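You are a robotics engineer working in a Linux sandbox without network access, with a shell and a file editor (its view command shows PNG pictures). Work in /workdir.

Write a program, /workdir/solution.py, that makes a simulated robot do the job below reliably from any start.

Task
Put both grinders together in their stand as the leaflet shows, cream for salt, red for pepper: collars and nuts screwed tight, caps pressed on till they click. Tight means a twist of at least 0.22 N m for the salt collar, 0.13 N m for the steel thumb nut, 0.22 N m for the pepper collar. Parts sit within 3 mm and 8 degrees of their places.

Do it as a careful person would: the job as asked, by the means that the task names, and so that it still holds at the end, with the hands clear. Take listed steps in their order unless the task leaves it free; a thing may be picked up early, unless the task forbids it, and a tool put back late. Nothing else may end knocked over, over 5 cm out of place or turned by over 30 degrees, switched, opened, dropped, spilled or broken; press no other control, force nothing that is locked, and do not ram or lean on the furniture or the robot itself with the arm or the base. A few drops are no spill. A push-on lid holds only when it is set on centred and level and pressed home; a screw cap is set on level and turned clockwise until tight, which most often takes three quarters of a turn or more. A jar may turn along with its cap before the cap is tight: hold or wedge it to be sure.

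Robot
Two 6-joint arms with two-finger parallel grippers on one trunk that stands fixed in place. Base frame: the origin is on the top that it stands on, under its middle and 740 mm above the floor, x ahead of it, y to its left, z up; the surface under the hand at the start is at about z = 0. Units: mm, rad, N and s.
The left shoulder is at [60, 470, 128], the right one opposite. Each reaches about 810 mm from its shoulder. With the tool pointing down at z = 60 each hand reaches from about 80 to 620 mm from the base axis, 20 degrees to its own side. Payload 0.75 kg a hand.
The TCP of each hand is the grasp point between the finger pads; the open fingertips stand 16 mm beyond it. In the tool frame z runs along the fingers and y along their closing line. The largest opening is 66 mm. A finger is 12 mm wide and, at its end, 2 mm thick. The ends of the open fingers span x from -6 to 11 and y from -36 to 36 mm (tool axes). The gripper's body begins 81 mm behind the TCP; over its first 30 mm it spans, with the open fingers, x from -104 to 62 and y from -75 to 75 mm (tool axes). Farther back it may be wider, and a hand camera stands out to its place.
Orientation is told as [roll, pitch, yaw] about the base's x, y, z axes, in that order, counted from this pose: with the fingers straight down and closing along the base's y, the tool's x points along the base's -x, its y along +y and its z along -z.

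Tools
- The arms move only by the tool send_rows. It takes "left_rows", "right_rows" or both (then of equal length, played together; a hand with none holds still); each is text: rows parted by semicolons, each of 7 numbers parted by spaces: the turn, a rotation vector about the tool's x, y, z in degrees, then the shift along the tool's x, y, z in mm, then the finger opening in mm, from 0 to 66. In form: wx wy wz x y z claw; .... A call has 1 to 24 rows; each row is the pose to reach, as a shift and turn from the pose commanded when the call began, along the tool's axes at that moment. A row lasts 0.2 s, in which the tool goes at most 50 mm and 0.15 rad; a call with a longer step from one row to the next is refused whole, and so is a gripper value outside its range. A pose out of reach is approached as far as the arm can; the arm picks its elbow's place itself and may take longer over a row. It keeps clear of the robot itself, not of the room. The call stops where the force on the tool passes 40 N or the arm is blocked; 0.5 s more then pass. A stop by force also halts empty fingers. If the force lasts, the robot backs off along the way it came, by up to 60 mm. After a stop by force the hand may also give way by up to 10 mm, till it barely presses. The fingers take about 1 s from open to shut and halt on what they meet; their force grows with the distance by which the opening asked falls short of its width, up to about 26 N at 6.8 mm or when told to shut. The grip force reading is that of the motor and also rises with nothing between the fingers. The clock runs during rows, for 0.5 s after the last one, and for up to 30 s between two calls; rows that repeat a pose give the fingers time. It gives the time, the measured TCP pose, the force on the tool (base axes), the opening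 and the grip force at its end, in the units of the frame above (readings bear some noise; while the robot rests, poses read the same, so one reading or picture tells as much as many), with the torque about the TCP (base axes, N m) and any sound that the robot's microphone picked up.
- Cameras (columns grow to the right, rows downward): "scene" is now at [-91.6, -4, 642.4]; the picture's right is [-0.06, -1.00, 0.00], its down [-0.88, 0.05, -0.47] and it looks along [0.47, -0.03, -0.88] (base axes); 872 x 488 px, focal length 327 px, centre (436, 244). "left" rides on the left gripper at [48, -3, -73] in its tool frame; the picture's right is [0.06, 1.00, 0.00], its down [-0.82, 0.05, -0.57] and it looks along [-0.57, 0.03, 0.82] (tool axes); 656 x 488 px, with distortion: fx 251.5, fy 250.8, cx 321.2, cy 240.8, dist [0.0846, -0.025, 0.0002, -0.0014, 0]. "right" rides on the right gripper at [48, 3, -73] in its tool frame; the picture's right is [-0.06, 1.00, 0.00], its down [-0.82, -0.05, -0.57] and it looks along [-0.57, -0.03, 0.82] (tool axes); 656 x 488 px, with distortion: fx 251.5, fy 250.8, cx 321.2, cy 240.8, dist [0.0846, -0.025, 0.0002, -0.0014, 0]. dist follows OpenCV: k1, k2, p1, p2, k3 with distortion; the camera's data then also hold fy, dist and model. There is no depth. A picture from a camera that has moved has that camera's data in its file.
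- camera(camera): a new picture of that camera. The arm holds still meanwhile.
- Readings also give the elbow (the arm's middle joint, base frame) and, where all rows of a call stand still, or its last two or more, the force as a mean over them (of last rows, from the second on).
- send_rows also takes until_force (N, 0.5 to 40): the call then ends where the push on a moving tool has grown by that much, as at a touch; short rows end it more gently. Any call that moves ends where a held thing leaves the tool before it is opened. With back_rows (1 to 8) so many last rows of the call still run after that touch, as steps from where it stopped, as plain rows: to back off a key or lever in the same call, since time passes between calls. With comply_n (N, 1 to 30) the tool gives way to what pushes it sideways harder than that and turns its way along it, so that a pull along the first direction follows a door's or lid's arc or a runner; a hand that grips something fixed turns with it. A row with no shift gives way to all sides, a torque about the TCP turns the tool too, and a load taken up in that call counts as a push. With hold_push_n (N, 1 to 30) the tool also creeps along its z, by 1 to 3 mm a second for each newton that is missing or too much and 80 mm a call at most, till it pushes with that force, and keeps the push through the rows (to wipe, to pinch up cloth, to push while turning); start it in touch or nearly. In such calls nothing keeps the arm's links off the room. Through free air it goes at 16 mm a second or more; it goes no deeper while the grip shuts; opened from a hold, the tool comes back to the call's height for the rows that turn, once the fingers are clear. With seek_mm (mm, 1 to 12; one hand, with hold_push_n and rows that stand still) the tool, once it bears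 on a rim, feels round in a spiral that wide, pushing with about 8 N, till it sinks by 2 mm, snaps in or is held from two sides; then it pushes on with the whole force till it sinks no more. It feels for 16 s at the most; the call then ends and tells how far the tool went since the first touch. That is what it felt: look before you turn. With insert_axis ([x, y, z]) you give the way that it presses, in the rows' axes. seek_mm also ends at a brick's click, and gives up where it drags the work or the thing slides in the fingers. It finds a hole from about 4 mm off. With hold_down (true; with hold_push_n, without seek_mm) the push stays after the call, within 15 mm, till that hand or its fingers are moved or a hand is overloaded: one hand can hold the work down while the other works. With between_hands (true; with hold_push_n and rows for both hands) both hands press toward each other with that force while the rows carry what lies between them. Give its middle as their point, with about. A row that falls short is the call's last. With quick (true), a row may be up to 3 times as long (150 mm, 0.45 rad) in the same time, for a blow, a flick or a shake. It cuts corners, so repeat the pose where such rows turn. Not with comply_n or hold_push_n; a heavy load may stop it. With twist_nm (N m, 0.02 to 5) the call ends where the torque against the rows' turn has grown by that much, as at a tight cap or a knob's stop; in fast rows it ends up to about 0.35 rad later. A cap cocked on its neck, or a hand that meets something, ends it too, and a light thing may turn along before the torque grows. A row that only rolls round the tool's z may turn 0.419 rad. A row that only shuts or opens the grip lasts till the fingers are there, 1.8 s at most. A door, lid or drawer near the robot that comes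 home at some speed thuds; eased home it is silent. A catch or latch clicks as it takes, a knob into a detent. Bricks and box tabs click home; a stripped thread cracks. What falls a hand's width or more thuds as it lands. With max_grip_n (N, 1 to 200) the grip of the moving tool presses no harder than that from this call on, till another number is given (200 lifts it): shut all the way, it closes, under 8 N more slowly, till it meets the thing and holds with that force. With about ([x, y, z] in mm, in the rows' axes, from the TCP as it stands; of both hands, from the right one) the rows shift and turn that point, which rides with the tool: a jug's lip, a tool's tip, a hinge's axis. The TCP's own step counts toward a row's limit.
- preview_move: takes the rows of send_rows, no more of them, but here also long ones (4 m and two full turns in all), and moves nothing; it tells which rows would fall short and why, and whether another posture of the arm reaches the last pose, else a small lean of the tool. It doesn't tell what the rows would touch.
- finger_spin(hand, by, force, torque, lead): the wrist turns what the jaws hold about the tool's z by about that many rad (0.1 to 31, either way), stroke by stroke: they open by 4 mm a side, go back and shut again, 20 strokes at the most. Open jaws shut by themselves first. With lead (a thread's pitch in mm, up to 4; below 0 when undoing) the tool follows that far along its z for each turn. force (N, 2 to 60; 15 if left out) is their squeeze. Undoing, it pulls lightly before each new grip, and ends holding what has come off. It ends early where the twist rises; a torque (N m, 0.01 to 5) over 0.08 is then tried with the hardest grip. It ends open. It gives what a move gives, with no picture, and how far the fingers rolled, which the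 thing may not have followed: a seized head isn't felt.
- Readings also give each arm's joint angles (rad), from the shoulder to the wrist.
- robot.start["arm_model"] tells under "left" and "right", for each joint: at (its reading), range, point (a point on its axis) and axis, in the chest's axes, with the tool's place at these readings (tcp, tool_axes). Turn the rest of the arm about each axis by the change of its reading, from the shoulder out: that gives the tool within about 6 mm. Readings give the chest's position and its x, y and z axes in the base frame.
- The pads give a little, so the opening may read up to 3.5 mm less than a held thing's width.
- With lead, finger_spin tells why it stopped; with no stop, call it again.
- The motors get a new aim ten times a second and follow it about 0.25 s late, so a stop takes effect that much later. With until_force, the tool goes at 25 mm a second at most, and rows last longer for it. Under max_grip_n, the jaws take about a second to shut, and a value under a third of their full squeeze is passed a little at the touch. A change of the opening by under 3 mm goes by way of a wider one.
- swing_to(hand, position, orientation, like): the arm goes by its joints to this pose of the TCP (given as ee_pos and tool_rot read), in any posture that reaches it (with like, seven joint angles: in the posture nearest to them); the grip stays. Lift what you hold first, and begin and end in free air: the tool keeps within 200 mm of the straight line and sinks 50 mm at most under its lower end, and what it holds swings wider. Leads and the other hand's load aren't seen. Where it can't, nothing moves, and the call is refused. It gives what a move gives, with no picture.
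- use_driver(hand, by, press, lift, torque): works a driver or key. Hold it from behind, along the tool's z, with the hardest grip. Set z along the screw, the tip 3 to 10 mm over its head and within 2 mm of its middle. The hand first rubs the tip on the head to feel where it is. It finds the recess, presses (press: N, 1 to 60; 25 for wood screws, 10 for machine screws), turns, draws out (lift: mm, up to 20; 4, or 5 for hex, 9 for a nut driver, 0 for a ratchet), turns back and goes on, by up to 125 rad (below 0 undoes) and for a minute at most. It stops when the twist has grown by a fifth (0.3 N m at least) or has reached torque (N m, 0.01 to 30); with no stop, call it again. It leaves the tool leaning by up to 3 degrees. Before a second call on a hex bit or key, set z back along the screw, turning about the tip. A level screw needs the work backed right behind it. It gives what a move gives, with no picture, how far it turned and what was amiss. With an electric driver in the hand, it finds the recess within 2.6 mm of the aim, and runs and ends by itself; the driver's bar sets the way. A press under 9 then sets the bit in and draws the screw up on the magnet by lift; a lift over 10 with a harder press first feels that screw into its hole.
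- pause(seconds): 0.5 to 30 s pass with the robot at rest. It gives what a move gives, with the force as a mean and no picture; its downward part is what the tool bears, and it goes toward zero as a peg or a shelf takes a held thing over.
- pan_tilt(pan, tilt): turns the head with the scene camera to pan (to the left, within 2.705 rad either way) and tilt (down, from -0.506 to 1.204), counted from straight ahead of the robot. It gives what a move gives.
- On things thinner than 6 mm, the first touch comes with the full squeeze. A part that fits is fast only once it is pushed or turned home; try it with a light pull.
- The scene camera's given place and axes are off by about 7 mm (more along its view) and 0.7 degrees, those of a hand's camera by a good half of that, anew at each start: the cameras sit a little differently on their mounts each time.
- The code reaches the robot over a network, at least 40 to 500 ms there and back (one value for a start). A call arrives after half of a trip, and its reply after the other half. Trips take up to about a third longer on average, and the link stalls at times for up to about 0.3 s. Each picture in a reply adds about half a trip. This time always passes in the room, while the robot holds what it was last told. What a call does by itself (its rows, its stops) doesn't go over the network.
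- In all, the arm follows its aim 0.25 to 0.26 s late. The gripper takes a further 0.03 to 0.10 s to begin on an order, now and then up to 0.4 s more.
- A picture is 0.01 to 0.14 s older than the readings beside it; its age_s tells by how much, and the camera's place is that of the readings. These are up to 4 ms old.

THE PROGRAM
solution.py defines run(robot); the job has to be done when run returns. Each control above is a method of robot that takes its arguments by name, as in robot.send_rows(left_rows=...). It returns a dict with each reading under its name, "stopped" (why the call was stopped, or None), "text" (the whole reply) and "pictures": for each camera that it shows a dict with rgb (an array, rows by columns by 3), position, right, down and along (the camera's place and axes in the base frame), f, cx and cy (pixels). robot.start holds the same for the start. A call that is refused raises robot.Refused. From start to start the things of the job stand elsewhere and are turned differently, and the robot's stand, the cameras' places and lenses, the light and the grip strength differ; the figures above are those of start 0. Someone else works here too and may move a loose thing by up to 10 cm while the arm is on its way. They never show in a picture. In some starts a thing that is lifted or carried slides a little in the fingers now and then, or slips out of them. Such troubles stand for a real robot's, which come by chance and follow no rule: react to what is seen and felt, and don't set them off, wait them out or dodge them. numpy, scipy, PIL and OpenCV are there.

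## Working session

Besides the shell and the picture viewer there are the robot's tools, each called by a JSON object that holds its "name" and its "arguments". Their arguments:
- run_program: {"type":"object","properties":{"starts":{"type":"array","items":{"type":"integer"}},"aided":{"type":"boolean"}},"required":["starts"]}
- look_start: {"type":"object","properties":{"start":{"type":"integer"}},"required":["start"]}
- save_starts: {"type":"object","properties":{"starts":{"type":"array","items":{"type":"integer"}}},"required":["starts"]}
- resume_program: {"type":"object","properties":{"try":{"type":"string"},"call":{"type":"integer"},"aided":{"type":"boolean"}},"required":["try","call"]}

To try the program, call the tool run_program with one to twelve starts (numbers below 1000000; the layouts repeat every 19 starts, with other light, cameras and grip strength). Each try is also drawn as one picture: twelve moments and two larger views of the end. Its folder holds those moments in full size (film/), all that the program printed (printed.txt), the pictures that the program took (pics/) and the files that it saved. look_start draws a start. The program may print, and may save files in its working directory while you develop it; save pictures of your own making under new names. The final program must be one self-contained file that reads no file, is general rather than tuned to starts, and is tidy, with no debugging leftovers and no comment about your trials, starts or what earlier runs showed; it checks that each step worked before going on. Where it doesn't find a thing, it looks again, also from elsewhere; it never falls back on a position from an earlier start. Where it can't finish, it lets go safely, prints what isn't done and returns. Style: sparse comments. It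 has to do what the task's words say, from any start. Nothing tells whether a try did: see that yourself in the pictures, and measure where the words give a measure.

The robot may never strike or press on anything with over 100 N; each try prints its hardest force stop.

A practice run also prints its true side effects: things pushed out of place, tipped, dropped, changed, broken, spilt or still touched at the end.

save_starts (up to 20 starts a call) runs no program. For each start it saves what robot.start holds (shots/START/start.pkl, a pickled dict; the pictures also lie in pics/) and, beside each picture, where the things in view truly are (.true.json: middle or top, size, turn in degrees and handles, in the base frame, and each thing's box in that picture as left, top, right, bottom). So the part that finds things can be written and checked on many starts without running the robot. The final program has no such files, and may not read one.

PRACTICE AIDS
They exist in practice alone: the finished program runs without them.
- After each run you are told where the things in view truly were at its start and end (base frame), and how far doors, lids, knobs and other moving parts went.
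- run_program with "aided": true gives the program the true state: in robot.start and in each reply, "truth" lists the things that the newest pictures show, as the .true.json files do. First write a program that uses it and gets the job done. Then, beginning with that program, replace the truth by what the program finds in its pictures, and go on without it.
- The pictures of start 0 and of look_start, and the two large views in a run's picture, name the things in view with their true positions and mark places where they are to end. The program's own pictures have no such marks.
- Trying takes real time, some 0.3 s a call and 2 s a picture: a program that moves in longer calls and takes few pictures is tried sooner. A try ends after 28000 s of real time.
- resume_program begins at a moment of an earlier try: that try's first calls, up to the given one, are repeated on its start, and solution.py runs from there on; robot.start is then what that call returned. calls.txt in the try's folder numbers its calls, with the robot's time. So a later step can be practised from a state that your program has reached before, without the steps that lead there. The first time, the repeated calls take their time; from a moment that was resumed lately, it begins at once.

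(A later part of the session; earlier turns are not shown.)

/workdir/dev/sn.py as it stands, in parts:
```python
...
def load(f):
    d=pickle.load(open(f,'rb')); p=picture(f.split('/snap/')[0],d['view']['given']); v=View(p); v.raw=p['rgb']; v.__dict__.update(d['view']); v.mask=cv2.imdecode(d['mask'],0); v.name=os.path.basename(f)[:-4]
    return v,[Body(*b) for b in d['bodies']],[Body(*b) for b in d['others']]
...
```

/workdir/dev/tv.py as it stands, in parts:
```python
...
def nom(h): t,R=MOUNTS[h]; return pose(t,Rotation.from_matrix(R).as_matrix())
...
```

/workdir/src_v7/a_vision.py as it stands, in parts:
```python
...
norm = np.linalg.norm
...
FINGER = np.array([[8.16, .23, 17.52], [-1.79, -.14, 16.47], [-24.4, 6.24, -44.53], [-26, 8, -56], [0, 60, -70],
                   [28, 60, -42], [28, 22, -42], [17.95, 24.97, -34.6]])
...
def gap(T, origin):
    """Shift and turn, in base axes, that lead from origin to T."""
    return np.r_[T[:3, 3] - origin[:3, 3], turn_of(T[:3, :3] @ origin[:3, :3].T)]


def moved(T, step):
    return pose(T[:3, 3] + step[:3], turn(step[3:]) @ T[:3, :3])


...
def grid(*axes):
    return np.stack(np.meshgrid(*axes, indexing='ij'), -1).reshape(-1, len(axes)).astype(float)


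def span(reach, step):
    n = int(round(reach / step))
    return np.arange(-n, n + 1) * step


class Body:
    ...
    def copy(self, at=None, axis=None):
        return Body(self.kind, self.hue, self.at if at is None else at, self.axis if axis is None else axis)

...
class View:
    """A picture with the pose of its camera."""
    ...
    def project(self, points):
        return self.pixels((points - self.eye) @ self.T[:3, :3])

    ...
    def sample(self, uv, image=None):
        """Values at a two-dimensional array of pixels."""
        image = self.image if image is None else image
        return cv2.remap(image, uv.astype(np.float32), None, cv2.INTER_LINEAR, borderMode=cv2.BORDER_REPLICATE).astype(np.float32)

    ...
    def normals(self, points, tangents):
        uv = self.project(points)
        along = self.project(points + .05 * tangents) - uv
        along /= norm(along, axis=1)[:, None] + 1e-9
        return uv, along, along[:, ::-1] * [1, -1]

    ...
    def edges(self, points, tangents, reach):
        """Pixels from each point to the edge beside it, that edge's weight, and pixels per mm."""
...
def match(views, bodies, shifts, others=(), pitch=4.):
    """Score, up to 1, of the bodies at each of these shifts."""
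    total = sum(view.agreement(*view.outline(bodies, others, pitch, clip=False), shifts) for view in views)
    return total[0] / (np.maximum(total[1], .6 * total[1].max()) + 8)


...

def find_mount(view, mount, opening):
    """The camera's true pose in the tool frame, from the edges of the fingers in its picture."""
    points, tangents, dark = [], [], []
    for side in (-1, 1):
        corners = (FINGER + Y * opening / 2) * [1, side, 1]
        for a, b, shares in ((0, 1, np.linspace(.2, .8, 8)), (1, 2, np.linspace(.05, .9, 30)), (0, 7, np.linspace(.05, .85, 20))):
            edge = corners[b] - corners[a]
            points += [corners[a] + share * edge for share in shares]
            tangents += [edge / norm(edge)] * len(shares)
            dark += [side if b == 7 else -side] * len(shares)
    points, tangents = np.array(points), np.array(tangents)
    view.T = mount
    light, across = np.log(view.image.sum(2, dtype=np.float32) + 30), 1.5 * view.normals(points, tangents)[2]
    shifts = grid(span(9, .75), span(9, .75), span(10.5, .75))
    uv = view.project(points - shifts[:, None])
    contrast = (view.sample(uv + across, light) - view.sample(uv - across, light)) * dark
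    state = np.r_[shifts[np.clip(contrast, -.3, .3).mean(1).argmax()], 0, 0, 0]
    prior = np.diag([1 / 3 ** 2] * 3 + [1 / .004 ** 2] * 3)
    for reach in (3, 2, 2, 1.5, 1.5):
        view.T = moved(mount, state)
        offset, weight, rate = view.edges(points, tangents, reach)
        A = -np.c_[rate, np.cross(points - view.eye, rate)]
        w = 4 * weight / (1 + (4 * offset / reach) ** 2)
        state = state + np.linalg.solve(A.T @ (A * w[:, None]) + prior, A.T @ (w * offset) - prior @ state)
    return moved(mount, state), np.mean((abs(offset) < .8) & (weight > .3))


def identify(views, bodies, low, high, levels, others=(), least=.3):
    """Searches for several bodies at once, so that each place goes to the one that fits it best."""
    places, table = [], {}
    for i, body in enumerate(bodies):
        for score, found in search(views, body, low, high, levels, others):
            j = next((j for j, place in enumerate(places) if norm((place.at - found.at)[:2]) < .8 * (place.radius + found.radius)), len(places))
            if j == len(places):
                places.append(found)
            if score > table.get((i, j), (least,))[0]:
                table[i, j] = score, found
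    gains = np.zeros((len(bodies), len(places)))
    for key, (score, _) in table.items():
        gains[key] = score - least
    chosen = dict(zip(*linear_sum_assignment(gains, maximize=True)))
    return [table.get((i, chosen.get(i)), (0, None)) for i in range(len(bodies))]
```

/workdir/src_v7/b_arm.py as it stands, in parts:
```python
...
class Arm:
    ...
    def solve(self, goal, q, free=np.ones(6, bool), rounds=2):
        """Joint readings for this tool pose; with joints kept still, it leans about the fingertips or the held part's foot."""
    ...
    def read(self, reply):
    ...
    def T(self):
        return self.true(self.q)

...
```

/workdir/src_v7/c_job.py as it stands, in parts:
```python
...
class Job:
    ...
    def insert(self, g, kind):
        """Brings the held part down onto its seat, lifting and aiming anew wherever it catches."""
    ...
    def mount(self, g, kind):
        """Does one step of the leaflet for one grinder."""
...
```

```bash
cd /workdir; for f in build.sh tail.py x6.py fm.py sn.py tv.py ms.py raw.py res.sh; do echo "=== $f"; cat dev/$f; done
```

```text
=== build.sh
#!/bin/bash
cd /workdir
(echo "import os; os.environ['OPENBLAS_NUM_THREADS']='1'"; cat src/a_vision.py src/b_arm.py src/c_job.py dev/tail.py dev/$1.py) > solution.py
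python3 -m py_compile solution.py
=== tail.py


# ---- practice harness ----
import pickle as _pk, time as _tm, glob as _gl, os as _os
np.set_printoptions(precision=1,suppress=True,linewidth=200,floatmode='fixed')
_S=dict(t=0.,n=0)
def _f(x):
    if isinstance(x,(float,np.floating)): return f'{x:.2f}'
    if isinstance(x,np.ndarray) and x.size==3 and abs(norm(x)-1)<1e-6: return 'ax'+str(np.degrees(x[:2]))
    return str(x)
def note(*a):
    with open('notes.txt','a') as f: f.write(f"{_S['t']:.0f} "+' '.join(map(_f,a))+'\n')
def snap(view,bodies,tag,others=()):
    _S['n']+=1; _os.makedirs('snap',exist_ok=True); name=f"snap/{_S['t']:06.1f}_{_S['n']%100:02d}_{view.arm.name[0] if hasattr(view,'arm') else 's'}_{tag}"
    d={k:v for k,v in view.__dict__.items() if k not in('image','flow','mask','arm')}
    if hasattr(view,'arm'): d['mount']=view.arm.mount
    _pk.dump(dict(view=d,mask=cv2.imencode('.png',view.mask)[1],bodies=[(b.kind,b.hue,b.at,b.axis) for b in bodies],others=[(b.kind,b.hue,b.at,b.axis) for b in others]),open(name+'.pkl','wb'))
def trace(arm,what,n,stopped):
    with open('trace.txt','a') as f: f.write(' '.join([f"{_S['t']:.2f}",arm.name,what,str(n),str(int(bool(stopped)))]+[f'{v:.5f}' for v in (*arm.command,*arm.q,*arm.way,*arm.force,*arm.torque,arm.width)])+'\n')
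class _Proxy:
    def __init__(s,r): s._r=r; s.start=r.start; s.Refused=r.Refused
    def __getattr__(s,k):
        f=getattr(s._r,k)
        def g(**kw):
            r=f(**kw)
            if 'time' in r: _S['t']=r['time']
            _S['last']=r
            snd=[l for l in r.get('text','').split('\n') if 'sound' in l or 'hear' in l]
            if snd: note('SOUND',snd)
            return r
        return g
class _P(_pk.Pickler):
    def persistent_id(s,o):
        if isinstance(o,_Proxy): return 'robot'
        if isinstance(o,type) and globals().get(o.__name__) is o and o.__name__ in('Lab','Job','Grinder','Arm','Body','View'): return o.__name__
class _U(_pk.Unpickler):
    def persistent_load(s,k): return _S['robot'] if k=='robot' else globals()[k]
def checkpoint(job,tag):
    with open(f"ck_{_S['t']:.1f}_{tag}.pkl",'wb') as f: _P(f).dump(job)
    note('CK',tag)
def resumed(robot):
    _S['robot']=r=_Proxy(robot); _S['t']=robot.start.get('time',-1)
    if _S['t']==0: return r,None
    C=[_U(open(f,'rb')).load() for f in _gl.glob('/workdir/runs/0*/ck_*.pkl') if abs(float(f.split('/ck_')[1].split('_')[0])-_S['t'])<.11]
    job=min(C,key=lambda j:sum(norm(g.arm.angles-np.array(robot.start[g.arm.name+'_joint angles'])[Arm.JOINTS]) for g in j.grinders))
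    for g in job.grinders:
        for k,v in dict(pending=None,hint=None,posture=None,levels=[]).items(): g.__dict__.setdefault(k,v)
        for k,v in dict(clicked=False,span=0.,shoulder=g.arm.points[1]).items(): g.arm.__dict__.setdefault(k,v)
        g.arm.read(robot.start)
    for g in job.grinders:
        for b in job.bodies()+list(g.blank.values())+[g.arm.held]*(g.arm.held is not None): b.__init__(b.kind,b.hue,b.at,b.axis)
    return r,job
=== x6.py
def run(robot):
    robot,job=resumed(robot)
    try:
        if job is None:
            job=Job(robot); job.survey(); job.grinders[1].arm.grip(66); checkpoint(job,'survey')
        for i,kind in enumerate(ORDER):
            for g in job.grinders:
                if len(g.stack)==i: job.mount(g,kind); checkpoint(job,g.name+kind)
    except Failed as e: print('Stopped:',e); job.withdraw()
    for g in job.grinders: print(g.name,ORDER[len(g.stack):])
=== fm.py
import sys; sys.path.insert(0,'dev')
from sn import *
T=[];N=[]
for a in sys.argv[1:]:
    run,h=a.split(':'); f=sorted(glob.glob(f'runs/{run}/pics/00[1-9]_{h}.json'))[0]
    p=dict(json.load(open(f)),rgb=cv2.imread(f[:-5]+'.png')[...,::-1].copy()); v=View(p); t=time.time()
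    m,q=find_mount(v,nom(h),66); print(a,gap(m,nom(h))*[1,1,1,57,57,57],q,time.time()-t)
    v.T=m; im=(255*(p['rgb']/255.)**.6).astype(np.uint8)
    for side in(-1,1):
        C=(FINGER+Y*33)*[1,side,1]
        for i,j in((0,1),(1,2),(0,7)):
            for u in v.project(np.linspace(C[i],C[j],15)): cv2.circle(im,tuple(u.round().astype(int)),1,(0,255,0),-1)
    T.append(im); N.append(a)
sheet(T,'pics/a.png',3,N)
=== sn.py
import sys,glob,json,os; sys.path.insert(0,'/workdir/dev'); os.chdir('/workdir')
from tv import *
_C={}
def picture(run,given):
    if run not in _C: _C[run]=[(f,json.load(open(f))) for f in sorted(glob.glob(run+'/pics/*.json')) if 'true' not in f]
    f,j=min(_C[run],key=lambda x:norm(np.array(x[1]['position'])-given[:3,3])+100*norm(np.array(x[1]['along'])-given[:3,2]))
    return dict(j,rgb=cv2.imread(f[:-5]+'.png')[...,::-1].copy())
def load(f):
    d=pickle.load(open(f,'rb')); p=picture(f.split('/snap/')[0],d['view']['given']); v=View(p); v.raw=p['rgb']; v.__dict__.update(d['view']); v.mask=cv2.imdecode(d['mask'],0); v.name=os.path.basename(f)[:-4]
    return v,[Body(*b) for b in d['bodies']],[Body(*b) for b in d['others']]
def tile(v,B,O=(),size=480,dots=True):
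    uv=np.concatenate([v.project(v.outline([b],clip=False)[0]) for b in B]) if B else np.array([[150,0],[500,350]]); uv=np.clip(uv,0,[655,400])
    c=(uv.min(0)+uv.max(0))/2; w=max((uv.max(0)-uv.min(0)).max()*1.15+20,90); s=size/w
    M=np.array([[-s,0,size/2+s*c[0]],[0,-s,size/2+s*c[1]]]); im=cv2.warpAffine(v.raw,M,(size,size),flags=cv2.INTER_CUBIC)
    im=(255*(im/255.)**.8).astype(np.uint8)
    for i,b in enumerate(B*dots):
        for u in v.project(v.outline([b],[o for o in list(B)+list(O) if o is not b],pitch=4)[0]): cv2.circle(im,tuple((M@[*u,1]).round().astype(int)),1,(0,255,0) if i==0 else (0,255,255),-1)
    return im
if __name__=='__main__':
    run=glob.glob(f'runs/{sys.argv[1]}*')[0]; F=sorted({f for p in sys.argv[2].split(',') for f in glob.glob(f'{run}/snap/*{p}*.pkl')})
    if len(sys.argv)>3: F=F[slice(*[int(x) if x else None for x in sys.argv[3].split(':')])]
    L=[load(f) for f in F[:20]]; cols=4 if len(L)<=12 else 5
    sheet([tile(*x,size=1600//cols,dots='nodots' not in sys.argv) for x in L],'pics/a.png',cols,[x[0].name for x in L]); print(len(F))
=== tv.py
import os; os.environ['OPENBLAS_NUM_THREADS']='1'
import sys,time,pickle; sys.path.insert(0,'dev'); sys.path.insert(0,'src')
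from a_vision import *
from sheet import *
np.set_printoptions(precision=2,suppress=True,linewidth=170)
def nom(h): t,R=MOUNTS[h]; return pose(t,Rotation.from_matrix(R).as_matrix())
def overlay(v,bodies,s=2,others=()):
    im=cv2.resize(v.image,None,fx=s,fy=s,interpolation=cv2.INTER_CUBIC)
    for b in bodies:
        for u in v.project(v.outline([b],[o for o in list(bodies)+list(others) if o is not b])[0]): cv2.circle(im,tuple(((u+.5)*s).astype(int)),1,(0,255,0),-1)
    return im
if __name__=='__main__':
  import geo
  for r in (9,1,17):
    P=pics(f'runs/005_start{r}'); B=geo.scene(r)
    for h,s in (('left',1),('right',-1)):
        E=[e for e in P if e['cam']==h]; t=time.time()
        m,q=find_mount(View(E[0]['pic']),nom(h),66); print(r,h,gap(m,nom(h))*[1,1,1,57,57,57],q,geo.MOUNT[r,h][:3],round(time.time()-t,2))
        for e in [e for e in E if e['tag']=='tray' and e['p'][2]>150 and e['p'][0]>170][:2]:
            v=View(e['pic']); v.mask_fingers(m,66); v.T=v.given@inverse(nom(h))@m; t=time.time(); out=[]
            for k in ('jar','collar','head','seal','cap','ring','well'):
                hue={'jar':'salt' if s>0 else 'pepper','seal':'orange','ring':'grey','well':'wood'}.get(k,'cream' if s>0 else 'red')
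                f=search([v],Body(k,hue),(0,-130 if s>0 else -450),(340,420 if s>0 else 100),[4])
                tr=[p for kk,p in B if kk==k]
                out.append(k+' '+' '.join(f'{sc:.2f}@{min(norm((b.at-p)[:2]) for p in tr):.0f}' for sc,b in f[:2]))
            print('   ',' | '.join(out),round(time.time()-t,1),round(v.grain,2))
=== ms.py
import sys,glob; sys.path.insert(0,'/workdir/dev')
from sn import *
# ms.py run:pattern:slice ...
T=[];N=[]
for a in sys.argv[1:]:
    if a in('nodots','full'): continue
    r,p,*sl=a.split(':'); run=glob.glob(f'runs/{r}')[0]
    F=sorted({f for q in p.split(',') for f in glob.glob(f'{run}/snap/*{q}*.pkl')})
    if sl: F=F[slice(*[int(x) if x else None for x in sl])]
    for f in F:
        x=load(f); T.append(x); N.append(r.split('_start')[1]+' '+x[0].name)
T=T[:20]; cols=3 if len(T)<=6 else 4 if len(T)<=12 else 5
sheet([tile(x[0],[] if 'full' in sys.argv else x[1],x[2],size=1500//cols,dots='nodots' not in sys.argv) for x in T],'pics/a.png',cols,N)
=== raw.py
import sys,cv2,numpy as np,glob
# raw.py cols x0,y0,x1,y1 files...
cols=int(sys.argv[1]); x0,y0,x1,y1=map(int,sys.argv[2].split(','))
T=[]
for f in sys.argv[3:]:
    im=cv2.imread(f)[y0:y1,x0:x1]; w=1500//cols; im=cv2.resize(im,(w,int(w*im.shape[0]/im.shape[1])),interpolation=cv2.INTER_CUBIC)
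    cv2.putText(im,f.split('_start')[-1].replace('pics/',''),(3,14),0,.5,(0,255,255),1); T.append(im)
while len(T)%cols: T.append(T[0]*0)
cv2.imwrite('pics/a.png',np.vstack([np.hstack(T[i:i+cols]) for i in range(0,len(T),cols)]))
=== res.sh
#!/bin/bash
# res.sh run tag : selects checkpoint, prints call number
f=$(ls /workdir/runs/$1*/ck_*_$2.pkl | tail -1); echo $f > /workdir/dev/resume.txt
t=$(basename $f | cut -d_ -f2); echo $f; awk -v t=$t '$2>t-0.06 && $2<t+0.06' $(dirname $f)/calls.txt
```

```bash
cd /workdir; ls runs | awk -F_ '{print $1}' | uniq -c | tr '\n' ' '; echo; ls runs/027_start76/pics | head -8; cat runs/027_start76/pics/001_left.json; grep -h " mount " runs/02[2-7]*/notes.txt | awk '{print $NF}' | sort | uniq -c | tr '\n' ' '; ls shots | head -50 | tr '\n' ' '; ls shots/100 shots/100/pics
```

```text
      1 002       1 003       1 004       3 005       1 006       3 007       4 008       1 009       1 010       1 011       1 012       1 013       1 014       1 015       6 016      12 017       1 018       1 019      12 020       1 021      12 022       1 023      12 024       1 025       1 026      12 027 
000_left.json
000_left.png
000_right.json
000_right.png
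000_scene.json
000_scene.png
002_left.json
002_left.png
      1 0.53       1 0.66       1 0.67       1 0.68       1 0.70       1 0.71       1 0.91       2 0.95       1 0.96       8 0.97       9 0.98      23 0.99      23 1.00 0 1 10 100 101 102 103 104 105 106 107 108 109 11 110 111 112 113 114 115 116 117 118 119 12 13 14 15 16 17 18 2 3 4 5 6 7 8 9 shots/100:
pics
start.pkl

shots/100/pics:
000_left.json
000_left.png
000_left.true.json
000_right.json
000_right.png
000_right.true.json
000_scene.json
000_scene.png
000_scene.true.jsoncat: runs/027_start76/pics/001_left.json: No such file or directory
```

```bash
cd /workdir; python3 dev/fm.py 027_start76:left 027_start76:right 027_start88:left 027_start88:right 027_start86:right 027_start75:right
```

```text
027_start76:left [-1.13 -4.54  8.95  0.04  0.42 -0.21] 0.6810344827586207 0.483684778213501
027_start76:right [-0.96  0.77  0.67  0.1  -0.14  0.13] 0.9482758620689655 0.2326672077178955
027_start88:left [-0.7  -1.62  4.12 -0.05 -0.3   0.03] 0.7068965517241379 0.35455799102783203
027_start88:right [10.17  0.4  -2.6   0.29  0.14  0.37] 0.9655172413793104 0.28257298469543457
027_start86:right [-8.62 -5.94  3.43  0.04  0.   -0.51] 0.6896551724137931 0.32002902030944824
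027_start75:right [-1.96  1.61 -7.2   0.17  0.13 -0.22] 0.9913793103448276 0.29314565658569336
```

View /workdir/pics/a.png

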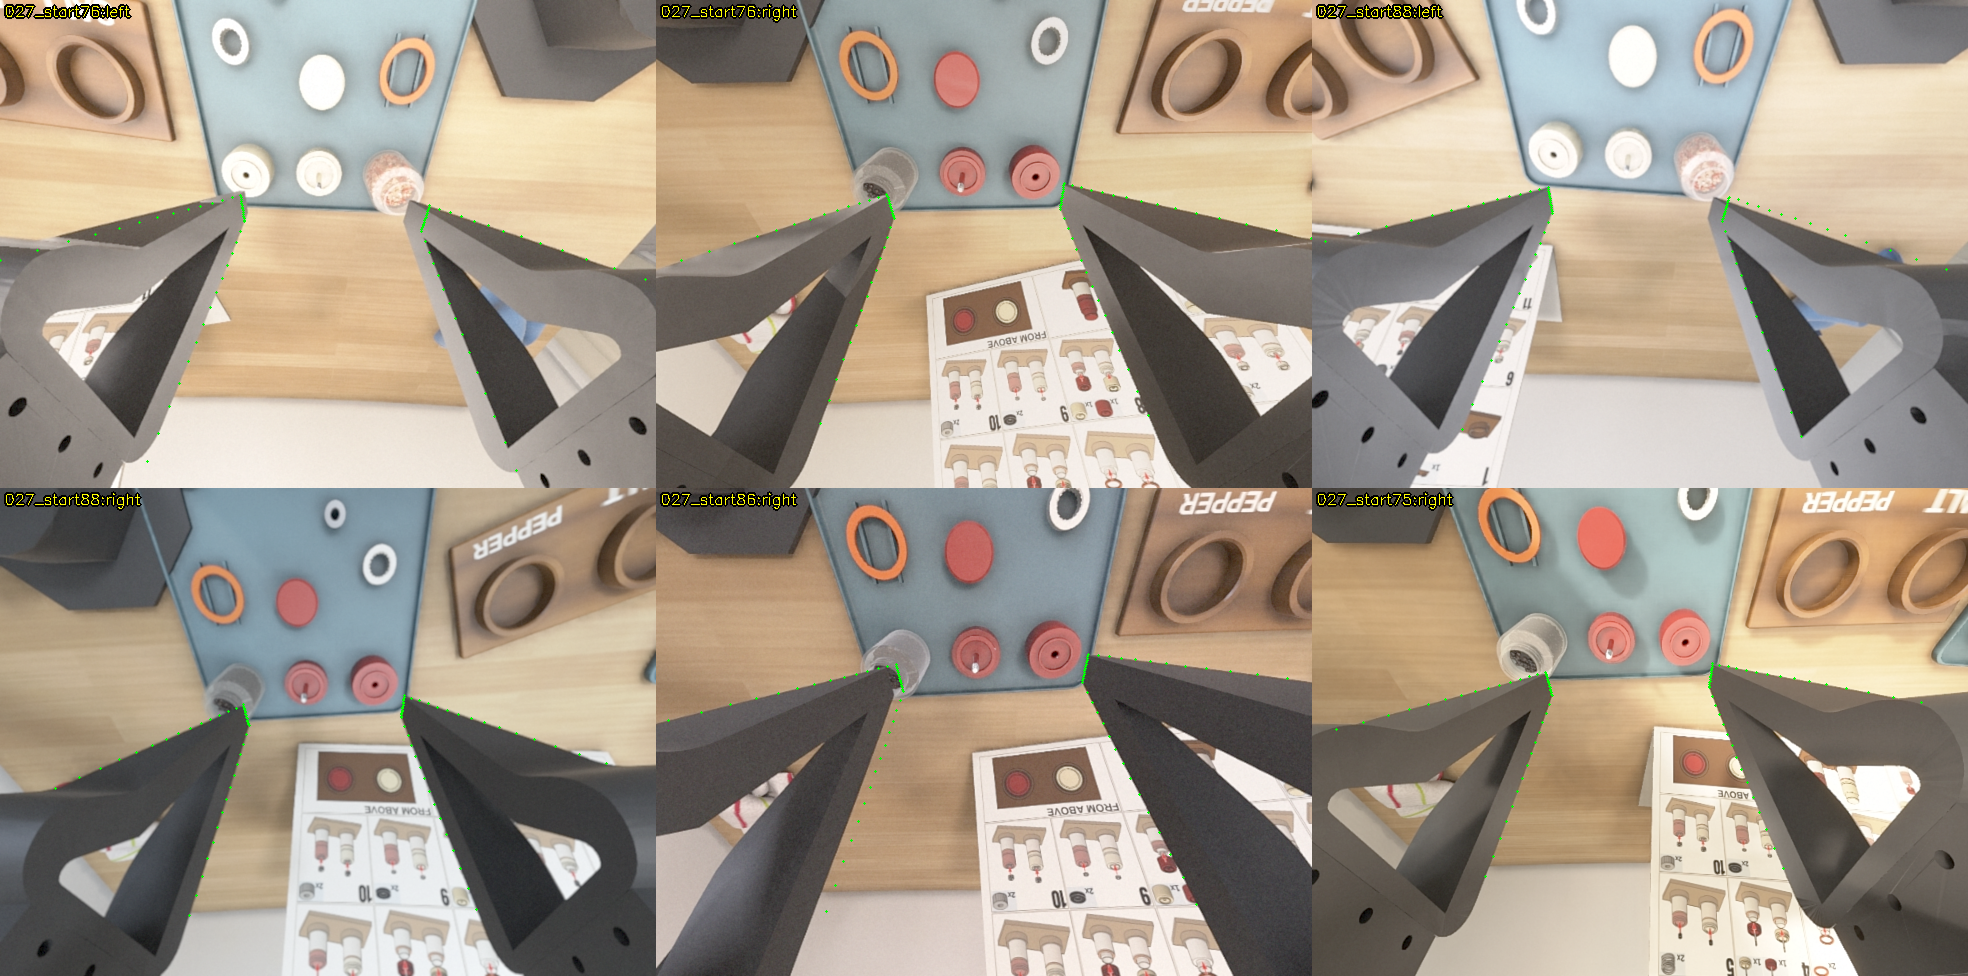

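```bash
cd /workdir; python3 - <<'E'
import re
s=open('src/a_vision.py').read()
a=s.index('def find_mount('); b=s.index('def identify(')
new='''def find_mount(view, mount, opening):
    """The camera's true pose in the tool frame, from the fingers' edges, and the share of these that was found."""
    points, tangents, dark = [], [], []
    for side in (-1, 1):
        corners = (FINGER + Y * opening / 2) * [1, side, 1]
        for a, b, shares in ((0, 1, np.linspace(.2, .8, 8)), (1, 2, np.linspace(.05, .9, 30)), (0, 7, np.linspace(.05, .85, 20))):
            edge = corners[b] - corners[a]
            points += [corners[a] + share * edge for share in shares]
            tangents += [edge / norm(edge)] * len(shares)
            dark += [side if b == 7 else -side] * len(shares)
    points, tangents = np.array(points), np.array(tangents)
    view.T = mount
    light, across = np.log(view.image.sum(2, dtype=np.float32) + 30), 2 * view.normals(points, tangents)[2]
    shifts, scores = grid(span(10.5, .7), span(10.5, .7), span(18, 1)) @ mount[:3, :3].T, []
    for some in np.array_split(shifts, 8):
        uv = view.project(points - some[:, None])
        contrast = (view.sample(uv + across, light) - view.sample(uv - across, light)) * dark
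        scores += list(np.clip(contrast, -.1, .3).mean(1))
    scores, prior, fits = np.array(scores), np.diag([1 / 5 ** 2] * 3 + [1 / .004 ** 2] * 3), []
    for _ in range(12):
        state = np.r_[shifts[scores.argmax()], 0, 0, 0]
        scores[norm(shifts - state[:3], axis=1) < 2.5] = -1
        for reach in (6, 4, 3, 2, 2, 1.5, 1.5):
            view.T = moved(mount, state)
            offset, weight, rate = view.edges(points, tangents, reach)
            A = -np.c_[rate, np.cross(points - view.eye, rate)]
            w = 4 * weight / (1 + (4 * offset / reach) ** 2)
            state = state + np.linalg.solve(A.T @ (A * w[:, None]) + prior, A.T @ (w * offset) - prior @ state)
        fits.append((moved(mount, state), np.mean((abs(offset) < .8) & (weight > .3))))
    return max(fits, key=lambda item: item[1])


'''
open('src/a_vision.py','w').write(s[:a]+new+s[b:])
E
cat > dev/fm2.py <<'E'
import sys; sys.path.insert(0,'dev')
from sn import *
import importlib.util
sp=importlib.util.spec_from_file_location('old','src_v7/a_vision.py'); old=importlib.util.module_from_spec(sp); sp.loader.exec_module(old)
F=[]
for run in sorted(glob.glob('runs/0[12]*')):
    for h in('left','right'):
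        f=sorted(glob.glob(f'{run}/pics/00[1-9]_{h}.json'))
        if f and os.path.exists(run+'/notes.txt') and ' mount ' in open(run+'/notes.txt').read(): F.append((f[0],h))
if 'shots' in sys.argv: F=[(f,h) for h in('left','right') for f in sorted(glob.glob(f'shots/1??/pics/000_{h}.json'))]
k=int(sys.argv[1])
for f,h in F[k::2]:
    p=dict(json.load(open(f)),rgb=cv2.imread(f[:-5]+'.png')[...,::-1].copy()); v=View(p)
    mo,qo=old.find_mount(v,nom(h),66); t=time.time(); m,q=find_mount(v,nom(h),66); t=time.time()-t
    g=gap(m,nom(h)); print(f.split('/')[1],h,nom(h)[:3,:3].T@g[:3],np.degrees(g[3:]),f'{q:.2f} old {qo:.2f} d {norm(gap(m,mo)[:3]):.2f} t {t:.1f}',flush=True)
E
(python3 dev/fm2.py 0 > /tmp/fm0.txt &  python3 dev/fm2.py 1 > /tmp/fm1.txt; wait); cat /tmp/fm0.txt /tmp/fm1.txt | wc -l; cat /tmp/fm0.txt /tmp/fm1.txt | awk '{ if ($(NF-6)<.95 || $(NF-4)<.9 || $(NF-2)>.5) print }'
```

```text
132
020_start15 left [-8.31  4.35 -7.99] [-0.03 -0.36 -0.19] 0.98 old 0.77 d 21.46 t 0.5
022_start53 left [-0.1  -2.4  -4.46] [ 0.17 -0.14 -0.68] 0.97 old 0.66 d 9.67 t 0.4
027_start76 left [-1.96  0.17 -5.25] [ 0.08  0.3  -0.19] 1.00 old 0.68 d 14.11 t 0.4
027_start88 left [ 1.04  0.23 -6.22] [-0.03 -0.33 -0.04] 0.99 old 0.71 d 10.51 t 0.4
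017_start0 right [1.27 2.83 4.39] [ 0.52  0.65 -0.51] 0.93 old 0.93 d 0.01 t 0.5
022_start53 right [ 3.94  2.25 14.73] [ 0.    0.11 -0.14] 0.97 old 0.53 d 3.90 t 0.5
022_start55 right [-1.21  5.6  -5.26] [ 0.16 -0.05  0.05] 0.91 old 0.91 d 0.01 t 0.4
027_start86 right [-3.47  3.52 12.58] [-0.03 -0.09 -0.12] 0.91 old 0.69 d 5.33 t 0.4
```

```bash
cd /workdir; cat /tmp/fm0.txt /tmp/fm1.txt | python3 -c "
import sys,re,numpy as np
A=np.array([[float(x) for x in re.findall(r'-?\d+\.\d*',l.split(' ',2)[2])] for l in sys.stdin]); np.set_printoptions(precision=2,suppress=True)
print(A.std(0)[:6], abs(A).max(0)[:6], np.sort(A[:,6])[:12])"; (python3 dev/fm2.py 0 shots > /tmp/fm2.txt &  python3 dev/fm2.py 1 shots > /tmp/fm3.txt; wait); cat /tmp/fm2.txt /tmp/fm3.txt | awk '{ if ($(NF-6)<.96 || $(NF-4)<.9 || $(NF-2)>.5) print }'
```

```text
[2.5  2.42 4.59 0.23 0.2  0.24] [ 8.31  6.84 14.73  0.84  0.65  0.68] [0.91 0.91 0.93 0.95 0.95 0.95 0.95 0.95 0.96 0.97 0.97 0.97]
100 left [-4.09  2.97  4.31] [-0.29 -0.   -0.29] 0.92 old 0.92 d 0.02 t 0.9
108 left [2.24 5.22 1.1 ] [-0.31  0.37 -0.18] 0.89 old 0.88 d 0.01 t 1.3
112 left [-4.19 -0.36 -8.8 ] [-0.17 -0.18 -0.42] 0.93 old 0.92 d 0.02 t 0.7
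103 left [ 3.18 -1.57  2.5 ] [-0.15 -0.11 -0.27] 0.90 old 0.90 d 0.01 t 0.9
111 left [-0.47  0.01 -0.84] [-0.3   0.03 -0.22] 0.93 old 0.93 d 0.00 t 1.1
117 right [-0.5   3.23 -0.19] [-0.12  0.35  0.3 ] 0.93 old 0.93 d 0.01 t 0.8
```

```bash
cd /workdir; python3 - <<'E'
import glob,re
for f in sorted(glob.glob('runs/02[47]_*/notes.txt')):
    out={}
    for l in open(f):
        m=re.match(r'\d+ measure (\w+) (collar|nut) \[(.*?)\] ax\[(.*?)\] (\S+) group (\S+)',l)
        if m:
            z=float(m[3].split()[2]); s=float(m[5])
            out.setdefault(m[1][0]+m[2],[]).append('.' if s>=.4 and z>dict(collar=66,nut=118)[m[2]]-2.2 else 'X')
        m=re.match(r'\d+ regrip (\S+)',l)
        if m:
            w=float(m[1])
            if min(abs(w-x) for x in(40,49.5,19.6))>2.5: out[list(out)[-1]].append('w')
    print(f.split('/')[1],{k:''.join(v) for k,v in out.items()})
E
grep -h -E "MISHAP" runs/02[47]_*/notes.txt | cut -d' ' -f3- | sort | uniq -c | sort -rn
```

```text
024_start56 {'scollar': '.....', 'pcollar': '......', 'snut': '.................', 'pnut': '...............wwwwwwwwwwwwww...wwwwwwwwwwwwwwwwwww...wwwwwwwwwwwwwwwwww......wwwwwwwwwwwwwwwwwww....'}
024_start58 {'scollar': '.....', 'pcollar': '.......', 'snut': '...................'}
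024_start59 {'scollar': '.....', 'pcollar': '........', 'snut': '...............', 'pnut': '...............'}
024_start60 {'scollar': '.....', 'pcollar': '......', 'snut': '................', 'pnut': '.................'}
024_start62 {'scollar': '......', 'pcollar': '.....'}
024_start63 {'scollar': '.....', 'pcollar': '.....', 'snut': '...............', 'pnut': '................'}
024_start65 {'scollar': '......', 'pcollar': '.....', 'snut': '.................', 'pnut': '................'}
024_start66 {'scollar': '.......', 'pcollar': '......', 'snut': '...............', 'pnut': '...............'}
024_start69 {'scollar': '.....', 'pcollar': '.....', 'snut': '................', 'pnut': '................'}
024_start71 {'scollar': '.....', 'pcollar': '.....', 'snut': '................', 'pnut': '...............'}
024_start72 {'scollar': '.......', 'pcollar': '......', 'snut': '...............', 'pnut': '................'}
024_start74 {'scollar': '.....', 'pcollar': '......', 'snut': '...............'}
027_start75 {'scollar': '.....', 'pcollar': '......', 'snut': '...............', 'pnut': '...............'}
027_start76 {}
027_start77 {'scollar': '......', 'pcollar': 'XXwXwXwXwXwXwX'}
027_start80 {'scollar': '......', 'pcollar': '......', 'snut': '...............', 'pnut': '................'}
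027_start81 {'scollar': '.....', 'pcollar': '......', 'snut': '................', 'pnut': '..............w.'}
027_start83 {'scollar': '......', 'pcollar': '......', 'snut': '...............', 'pnut': '...............'}
027_start86 {'scollar': '.....', 'pcollar': '....w..', 'snut': '...............ww.', 'pnut': '........w......wX.w.'}
027_start87 {}
027_start88 {}
027_start89 {'scollar': '......', 'pcollar': '......', 'snut': '...............', 'pnut': '...............'}
027_start92 {'scollar': '.....', 'pcollar': '......', 'snut': '................', 'pnut': '................'}
027_start93 {'scollar': 'X......', 'pcollar': '.....', 'snut': '...............', 'pnut': '...............'}
      9 the nut does not get tight
      8 the nut was not gripped well
      6 the left arm was stopped
      6 the jar cannot be found within reach
      6 the collar was not gripped well
      5 the ring cannot be found within reach
      4 the collar cannot be found within reach
      2 the nut slipped out of the fingers
      1 the ring slipped out of the fingers
      1 the nut does not go on
      1 the jar does not go on
      1 the collar slipped out of the fingers
      1 the collar does not take its thread
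```

```bash
cd /workdir; grep -v -E "preview|  go|  bear" runs/027_start77/notes.txt | awk '/pick pepper collar/{f=1} f' | head -60 | cut -c1-200
```

```text
372 pick pepper collar [ 250.1 -281.6    4.0] [-4.1  2.1  0.0] 0.80 yaw 0.26 lean 0.00
378 gripped 49.90 miss [-0.2  0.3  0.3] seen [-1.6  1.6  0.3] in hand [ 2.8 -0.1 16.5] 0.64
381 STOP stopped in row 8 (right hand): the held thing left the tool; the commanded pose is now the F [1.0 2.6 0.7] T [ 1.0  7.0 -1.0]
381 MISHAP the collar slipped out of the fingers
392 confirmed [('head', 0.73), ('cap', 0.79), ('ring', 0.23), ('spring', -1.0), ('cone', -1.0), ('washer', -1.0), ('nut', -1.0)]
392 find collar [(0.81, array([ 245.5, -272.7,    4.3])), (-0.39, array([ 144.6, -142.6,    2.2])), (-0.53, array([ 313.8, -244.4,    3.3])), (-0.53, array([ 292.2, -144.9,    4.0]))]
396 pick pepper collar [ 245.5 -272.7    4.0] [-0.2 -0.0  0.1] 0.76 yaw 0.79 lean 0.00
401 gripped 49.80 miss [-0.2 -0.1  0.1] seen [ 0.6 -0.7  0.3] in hand [ 1.9 -0.0 16.3] 0.70
405 inspect far 49.80 in hand [ 1.7 -0.1 16.2] ax[0.6 0.1] 0.60 target [ 0.4  1.9 -0.1] 0.39
408 inspect near 49.80 in hand [ 1.8 -0.0 16.2] ax[ 0.6 -0.0] 0.54 target [ 1.6 -1.6  0.1] 0.54
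408    off [ 1.4  2.4 -0.0] 81.45 probe 0
410    off [-2.2  0.7 -0.0] 82.63 probe 0
411    off [ 0.5 -0.4 -0.0] 82.33 probe 0
412    foot [-0.1  0.2 81.2] for 75 F 8.20
412 peck collar [-0.1  0.2 81.2] rest 72.50
413 inspect near 49.80 in hand [ 1.5  0.0 16.7] ax[-0.8  0.0] 0.54 target [ 0.5 -0.2  0.0] 0.46
413    off [ 3.3 -1.1 -0.0] 77.95 probe 0
414    off [-2.9  0.4 -0.0] 81.16 probe 0
415    off [-0.1 -0.3 -0.0] 81.34 probe 0
416    foot [ 0.1  0.2 79.4] for 75 F 5.90
418    foot [-0.1  0.7 75.7] for 71 F 12.00
418 peck collar [-0.1  0.7 75.7] rest 72.50
418 CK peppercollardown
421 STOP stopped in row 2 (right hand): the torque grew by the amount asked; the commanded pose is  F [-0.2 -0.1  0.7] T [-7.0  6.0 -5.0]
422 turn 0.04 [-0.6 -0.4 75.8] F [-0.6 -1.3  0.5] T [ 9.0 -5.0 -1.0] 49.60 True
426 measure pepper collar [-3.3  0.8 68.4] ax[0.2 0.3] 0.18 group 0.21 [-3.2  0.8 -4.0] seat 66
430 regrip 48.50 [-0.8 -1.1 20.6]
434 STOP stopped in row 5 (right hand): the torque grew by the amount asked; the commanded pose is  F [-0.8 -0.4  0.6] T [ 6.0  6.0 -3.0]
435 turn 0.94 [ 5.4 -3.4 70.6] F [-1.5 -0.6  0.5] T [ 6.0 -1.0  0.0] 48.40 True
439 measure pepper collar [-4.1  2.6 68.3] ax[0.4 0.1] 0.18 group 0.23 [-4.0  2.4 -4.0] seat 66
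443 regrip 33.40 [-0.3 -2.2 21.3]
446 measure pepper collar [-2.6 -0.4 69.7] ax[0.8 2.1] 0.23 group 0.23 [-2.4  1.6 -4.0] seat 66
450 regrip 33.40 [-0.2 -1.0 21.5]
453 measure pepper collar [-1.8  0.1 69.0] ax[0.5 1.1] 0.18 group 0.24 [-1.6  0.8 -4.0] seat 66
460 regrip 33.40 [ 0.3 -1.4 21.0]
464 measure pepper collar [-1.7  0.2 68.3] ax[0.9 0.3] 0.18 group 0.23 [-1.6  0.8 -4.0] seat 66
469 regrip 33.40 [-1.0 -1.2 21.2]
472 measure pepper collar [-1.7 -0.3 69.0] ax[0.6 1.1] 0.21 group 0.26 [-1.6  0.8 -4.0] seat 66
475 regrip 33.40 [-1.1 -1.7 21.7]
478 measure pepper collar [-1.5  0.0 68.6] ax[0.9 0.6] 0.20 group 0.23 [-1.6  0.8 -4.0] seat 66
485 regrip 33.40 [-0.1 -1.7 22.5]
488 measure pepper collar [-1.7  0.9 68.3] ax[ 0.7 -0.0] 0.18 group 0.22 [-1.6  1.6 -4.0] seat 66
491 MISHAP the collar does not take its thread
495 pick pepper collar [226.8 -78.7  84.5] [-8.6 -0.5  0.0] -0.07 yaw -0.00 lean 0.00
505 confirmed [('head', 0.74), ('cap', 0.8), ('ring', 0.22), ('spring', -1.0), ('cone', 0.12), ('washer', -1.0), ('nut', -1.0)]
505 find collar [(-0.46, array([ 146.0, -133.8,   -1.0])), (-0.53, array([ 312.0, -202.4,    4.9])), (-0.54, array([129.4, -47.9,   6.1])), (-0.54, array([ 296.4, -135.7,    6.3]))]
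523 confirmed [('head', 0.73), ('cap', 0.76), ('ring', 0.77), ('spring', 0.4), ('cone', 0.3), ('washer', 0.29), ('nut', 0.28)]
523 find collar [(0.38, array([291.8, -86.0,   2.6])), (-0.11, array([166.7, -24.2,   3.3])), (-0.23, array([ 182.7, -120.9,    4.2])), (-0.49, array([ 190.8, -429.8,    4.6]))]
530 pick pepper collar [291.8 -86.0   4.0] [ 1.7  1.0 -0.1] 0.29 yaw 0.79 lean 0.00
530 MISHAP the collar cannot be found within reach
541 confirmed [('head', 0.73), ('cap', 0.8), ('ring', 0.21), ('spring', -1.0), ('cone', 0.18), ('washer', -1.0), ('nut', -1.0)]
541 find collar [(-0.48, array([ 146.6, -133.4,    2.8])), (-0.52, array([129.1, -47.8,   7.0])), (-0.56, array([ 296.1, -135.9,    3.8])), (-0.56, array([138.9, -94.5,   1.8]))]
559 confirmed [('head', 0.72), ('cap', 0.75), ('ring', 0.77), ('spring', 0.42), ('cone', 0.3), ('washer', 0.29), ('nut', 0.27)]
559 find collar [(0.38, array([293.0, -85.5,   6.4])), (-0.23, array([ 182.7, -119.1,    5.0])), (-0.25, array([181.0, -37.4,   4.4])), (-0.44, array([ 141.9, -135.9,    3.8]))]
565 pick pepper collar [293.0 -85.5   4.0] [-0.4  0.2  0.1] 0.30 yaw 0.79 lean 0.00
565 MISHAP the collar cannot be found within reach
576 confirmed [('head', 0.74), ('cap', 0.8), ('ring', 0.22), ('spring', -1.0), ('cone', 0.24), ('washer', -1.0), ('nut', -1.0)]
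576 find collar [(-0.46, array([ 146.6, -133.6,   -0.6])), (-0.52, array([ 292.8, -136.1,    7.1])), (-0.53, array([129.4, -48.0,   7.2])), (-0.56, array([139.0, -97.8,   4.5]))]
594 confirmed [('head', 0.73), ('cap', 0.77), ('ring', 0.77), ('spring', 0.43), ('cone', 0.31), ('washer', 0.27), ('nut', 0.24)]
594 find collar [(0.37, array([293.0, -85.7,   6.7])), (-0.18, array([ 182.8, -119.0,    4.8])), (-0.18, array([167.0, -24.7,   4.2])), (-0.43, array([ 35.5, -21.8,   4.0]))]
```

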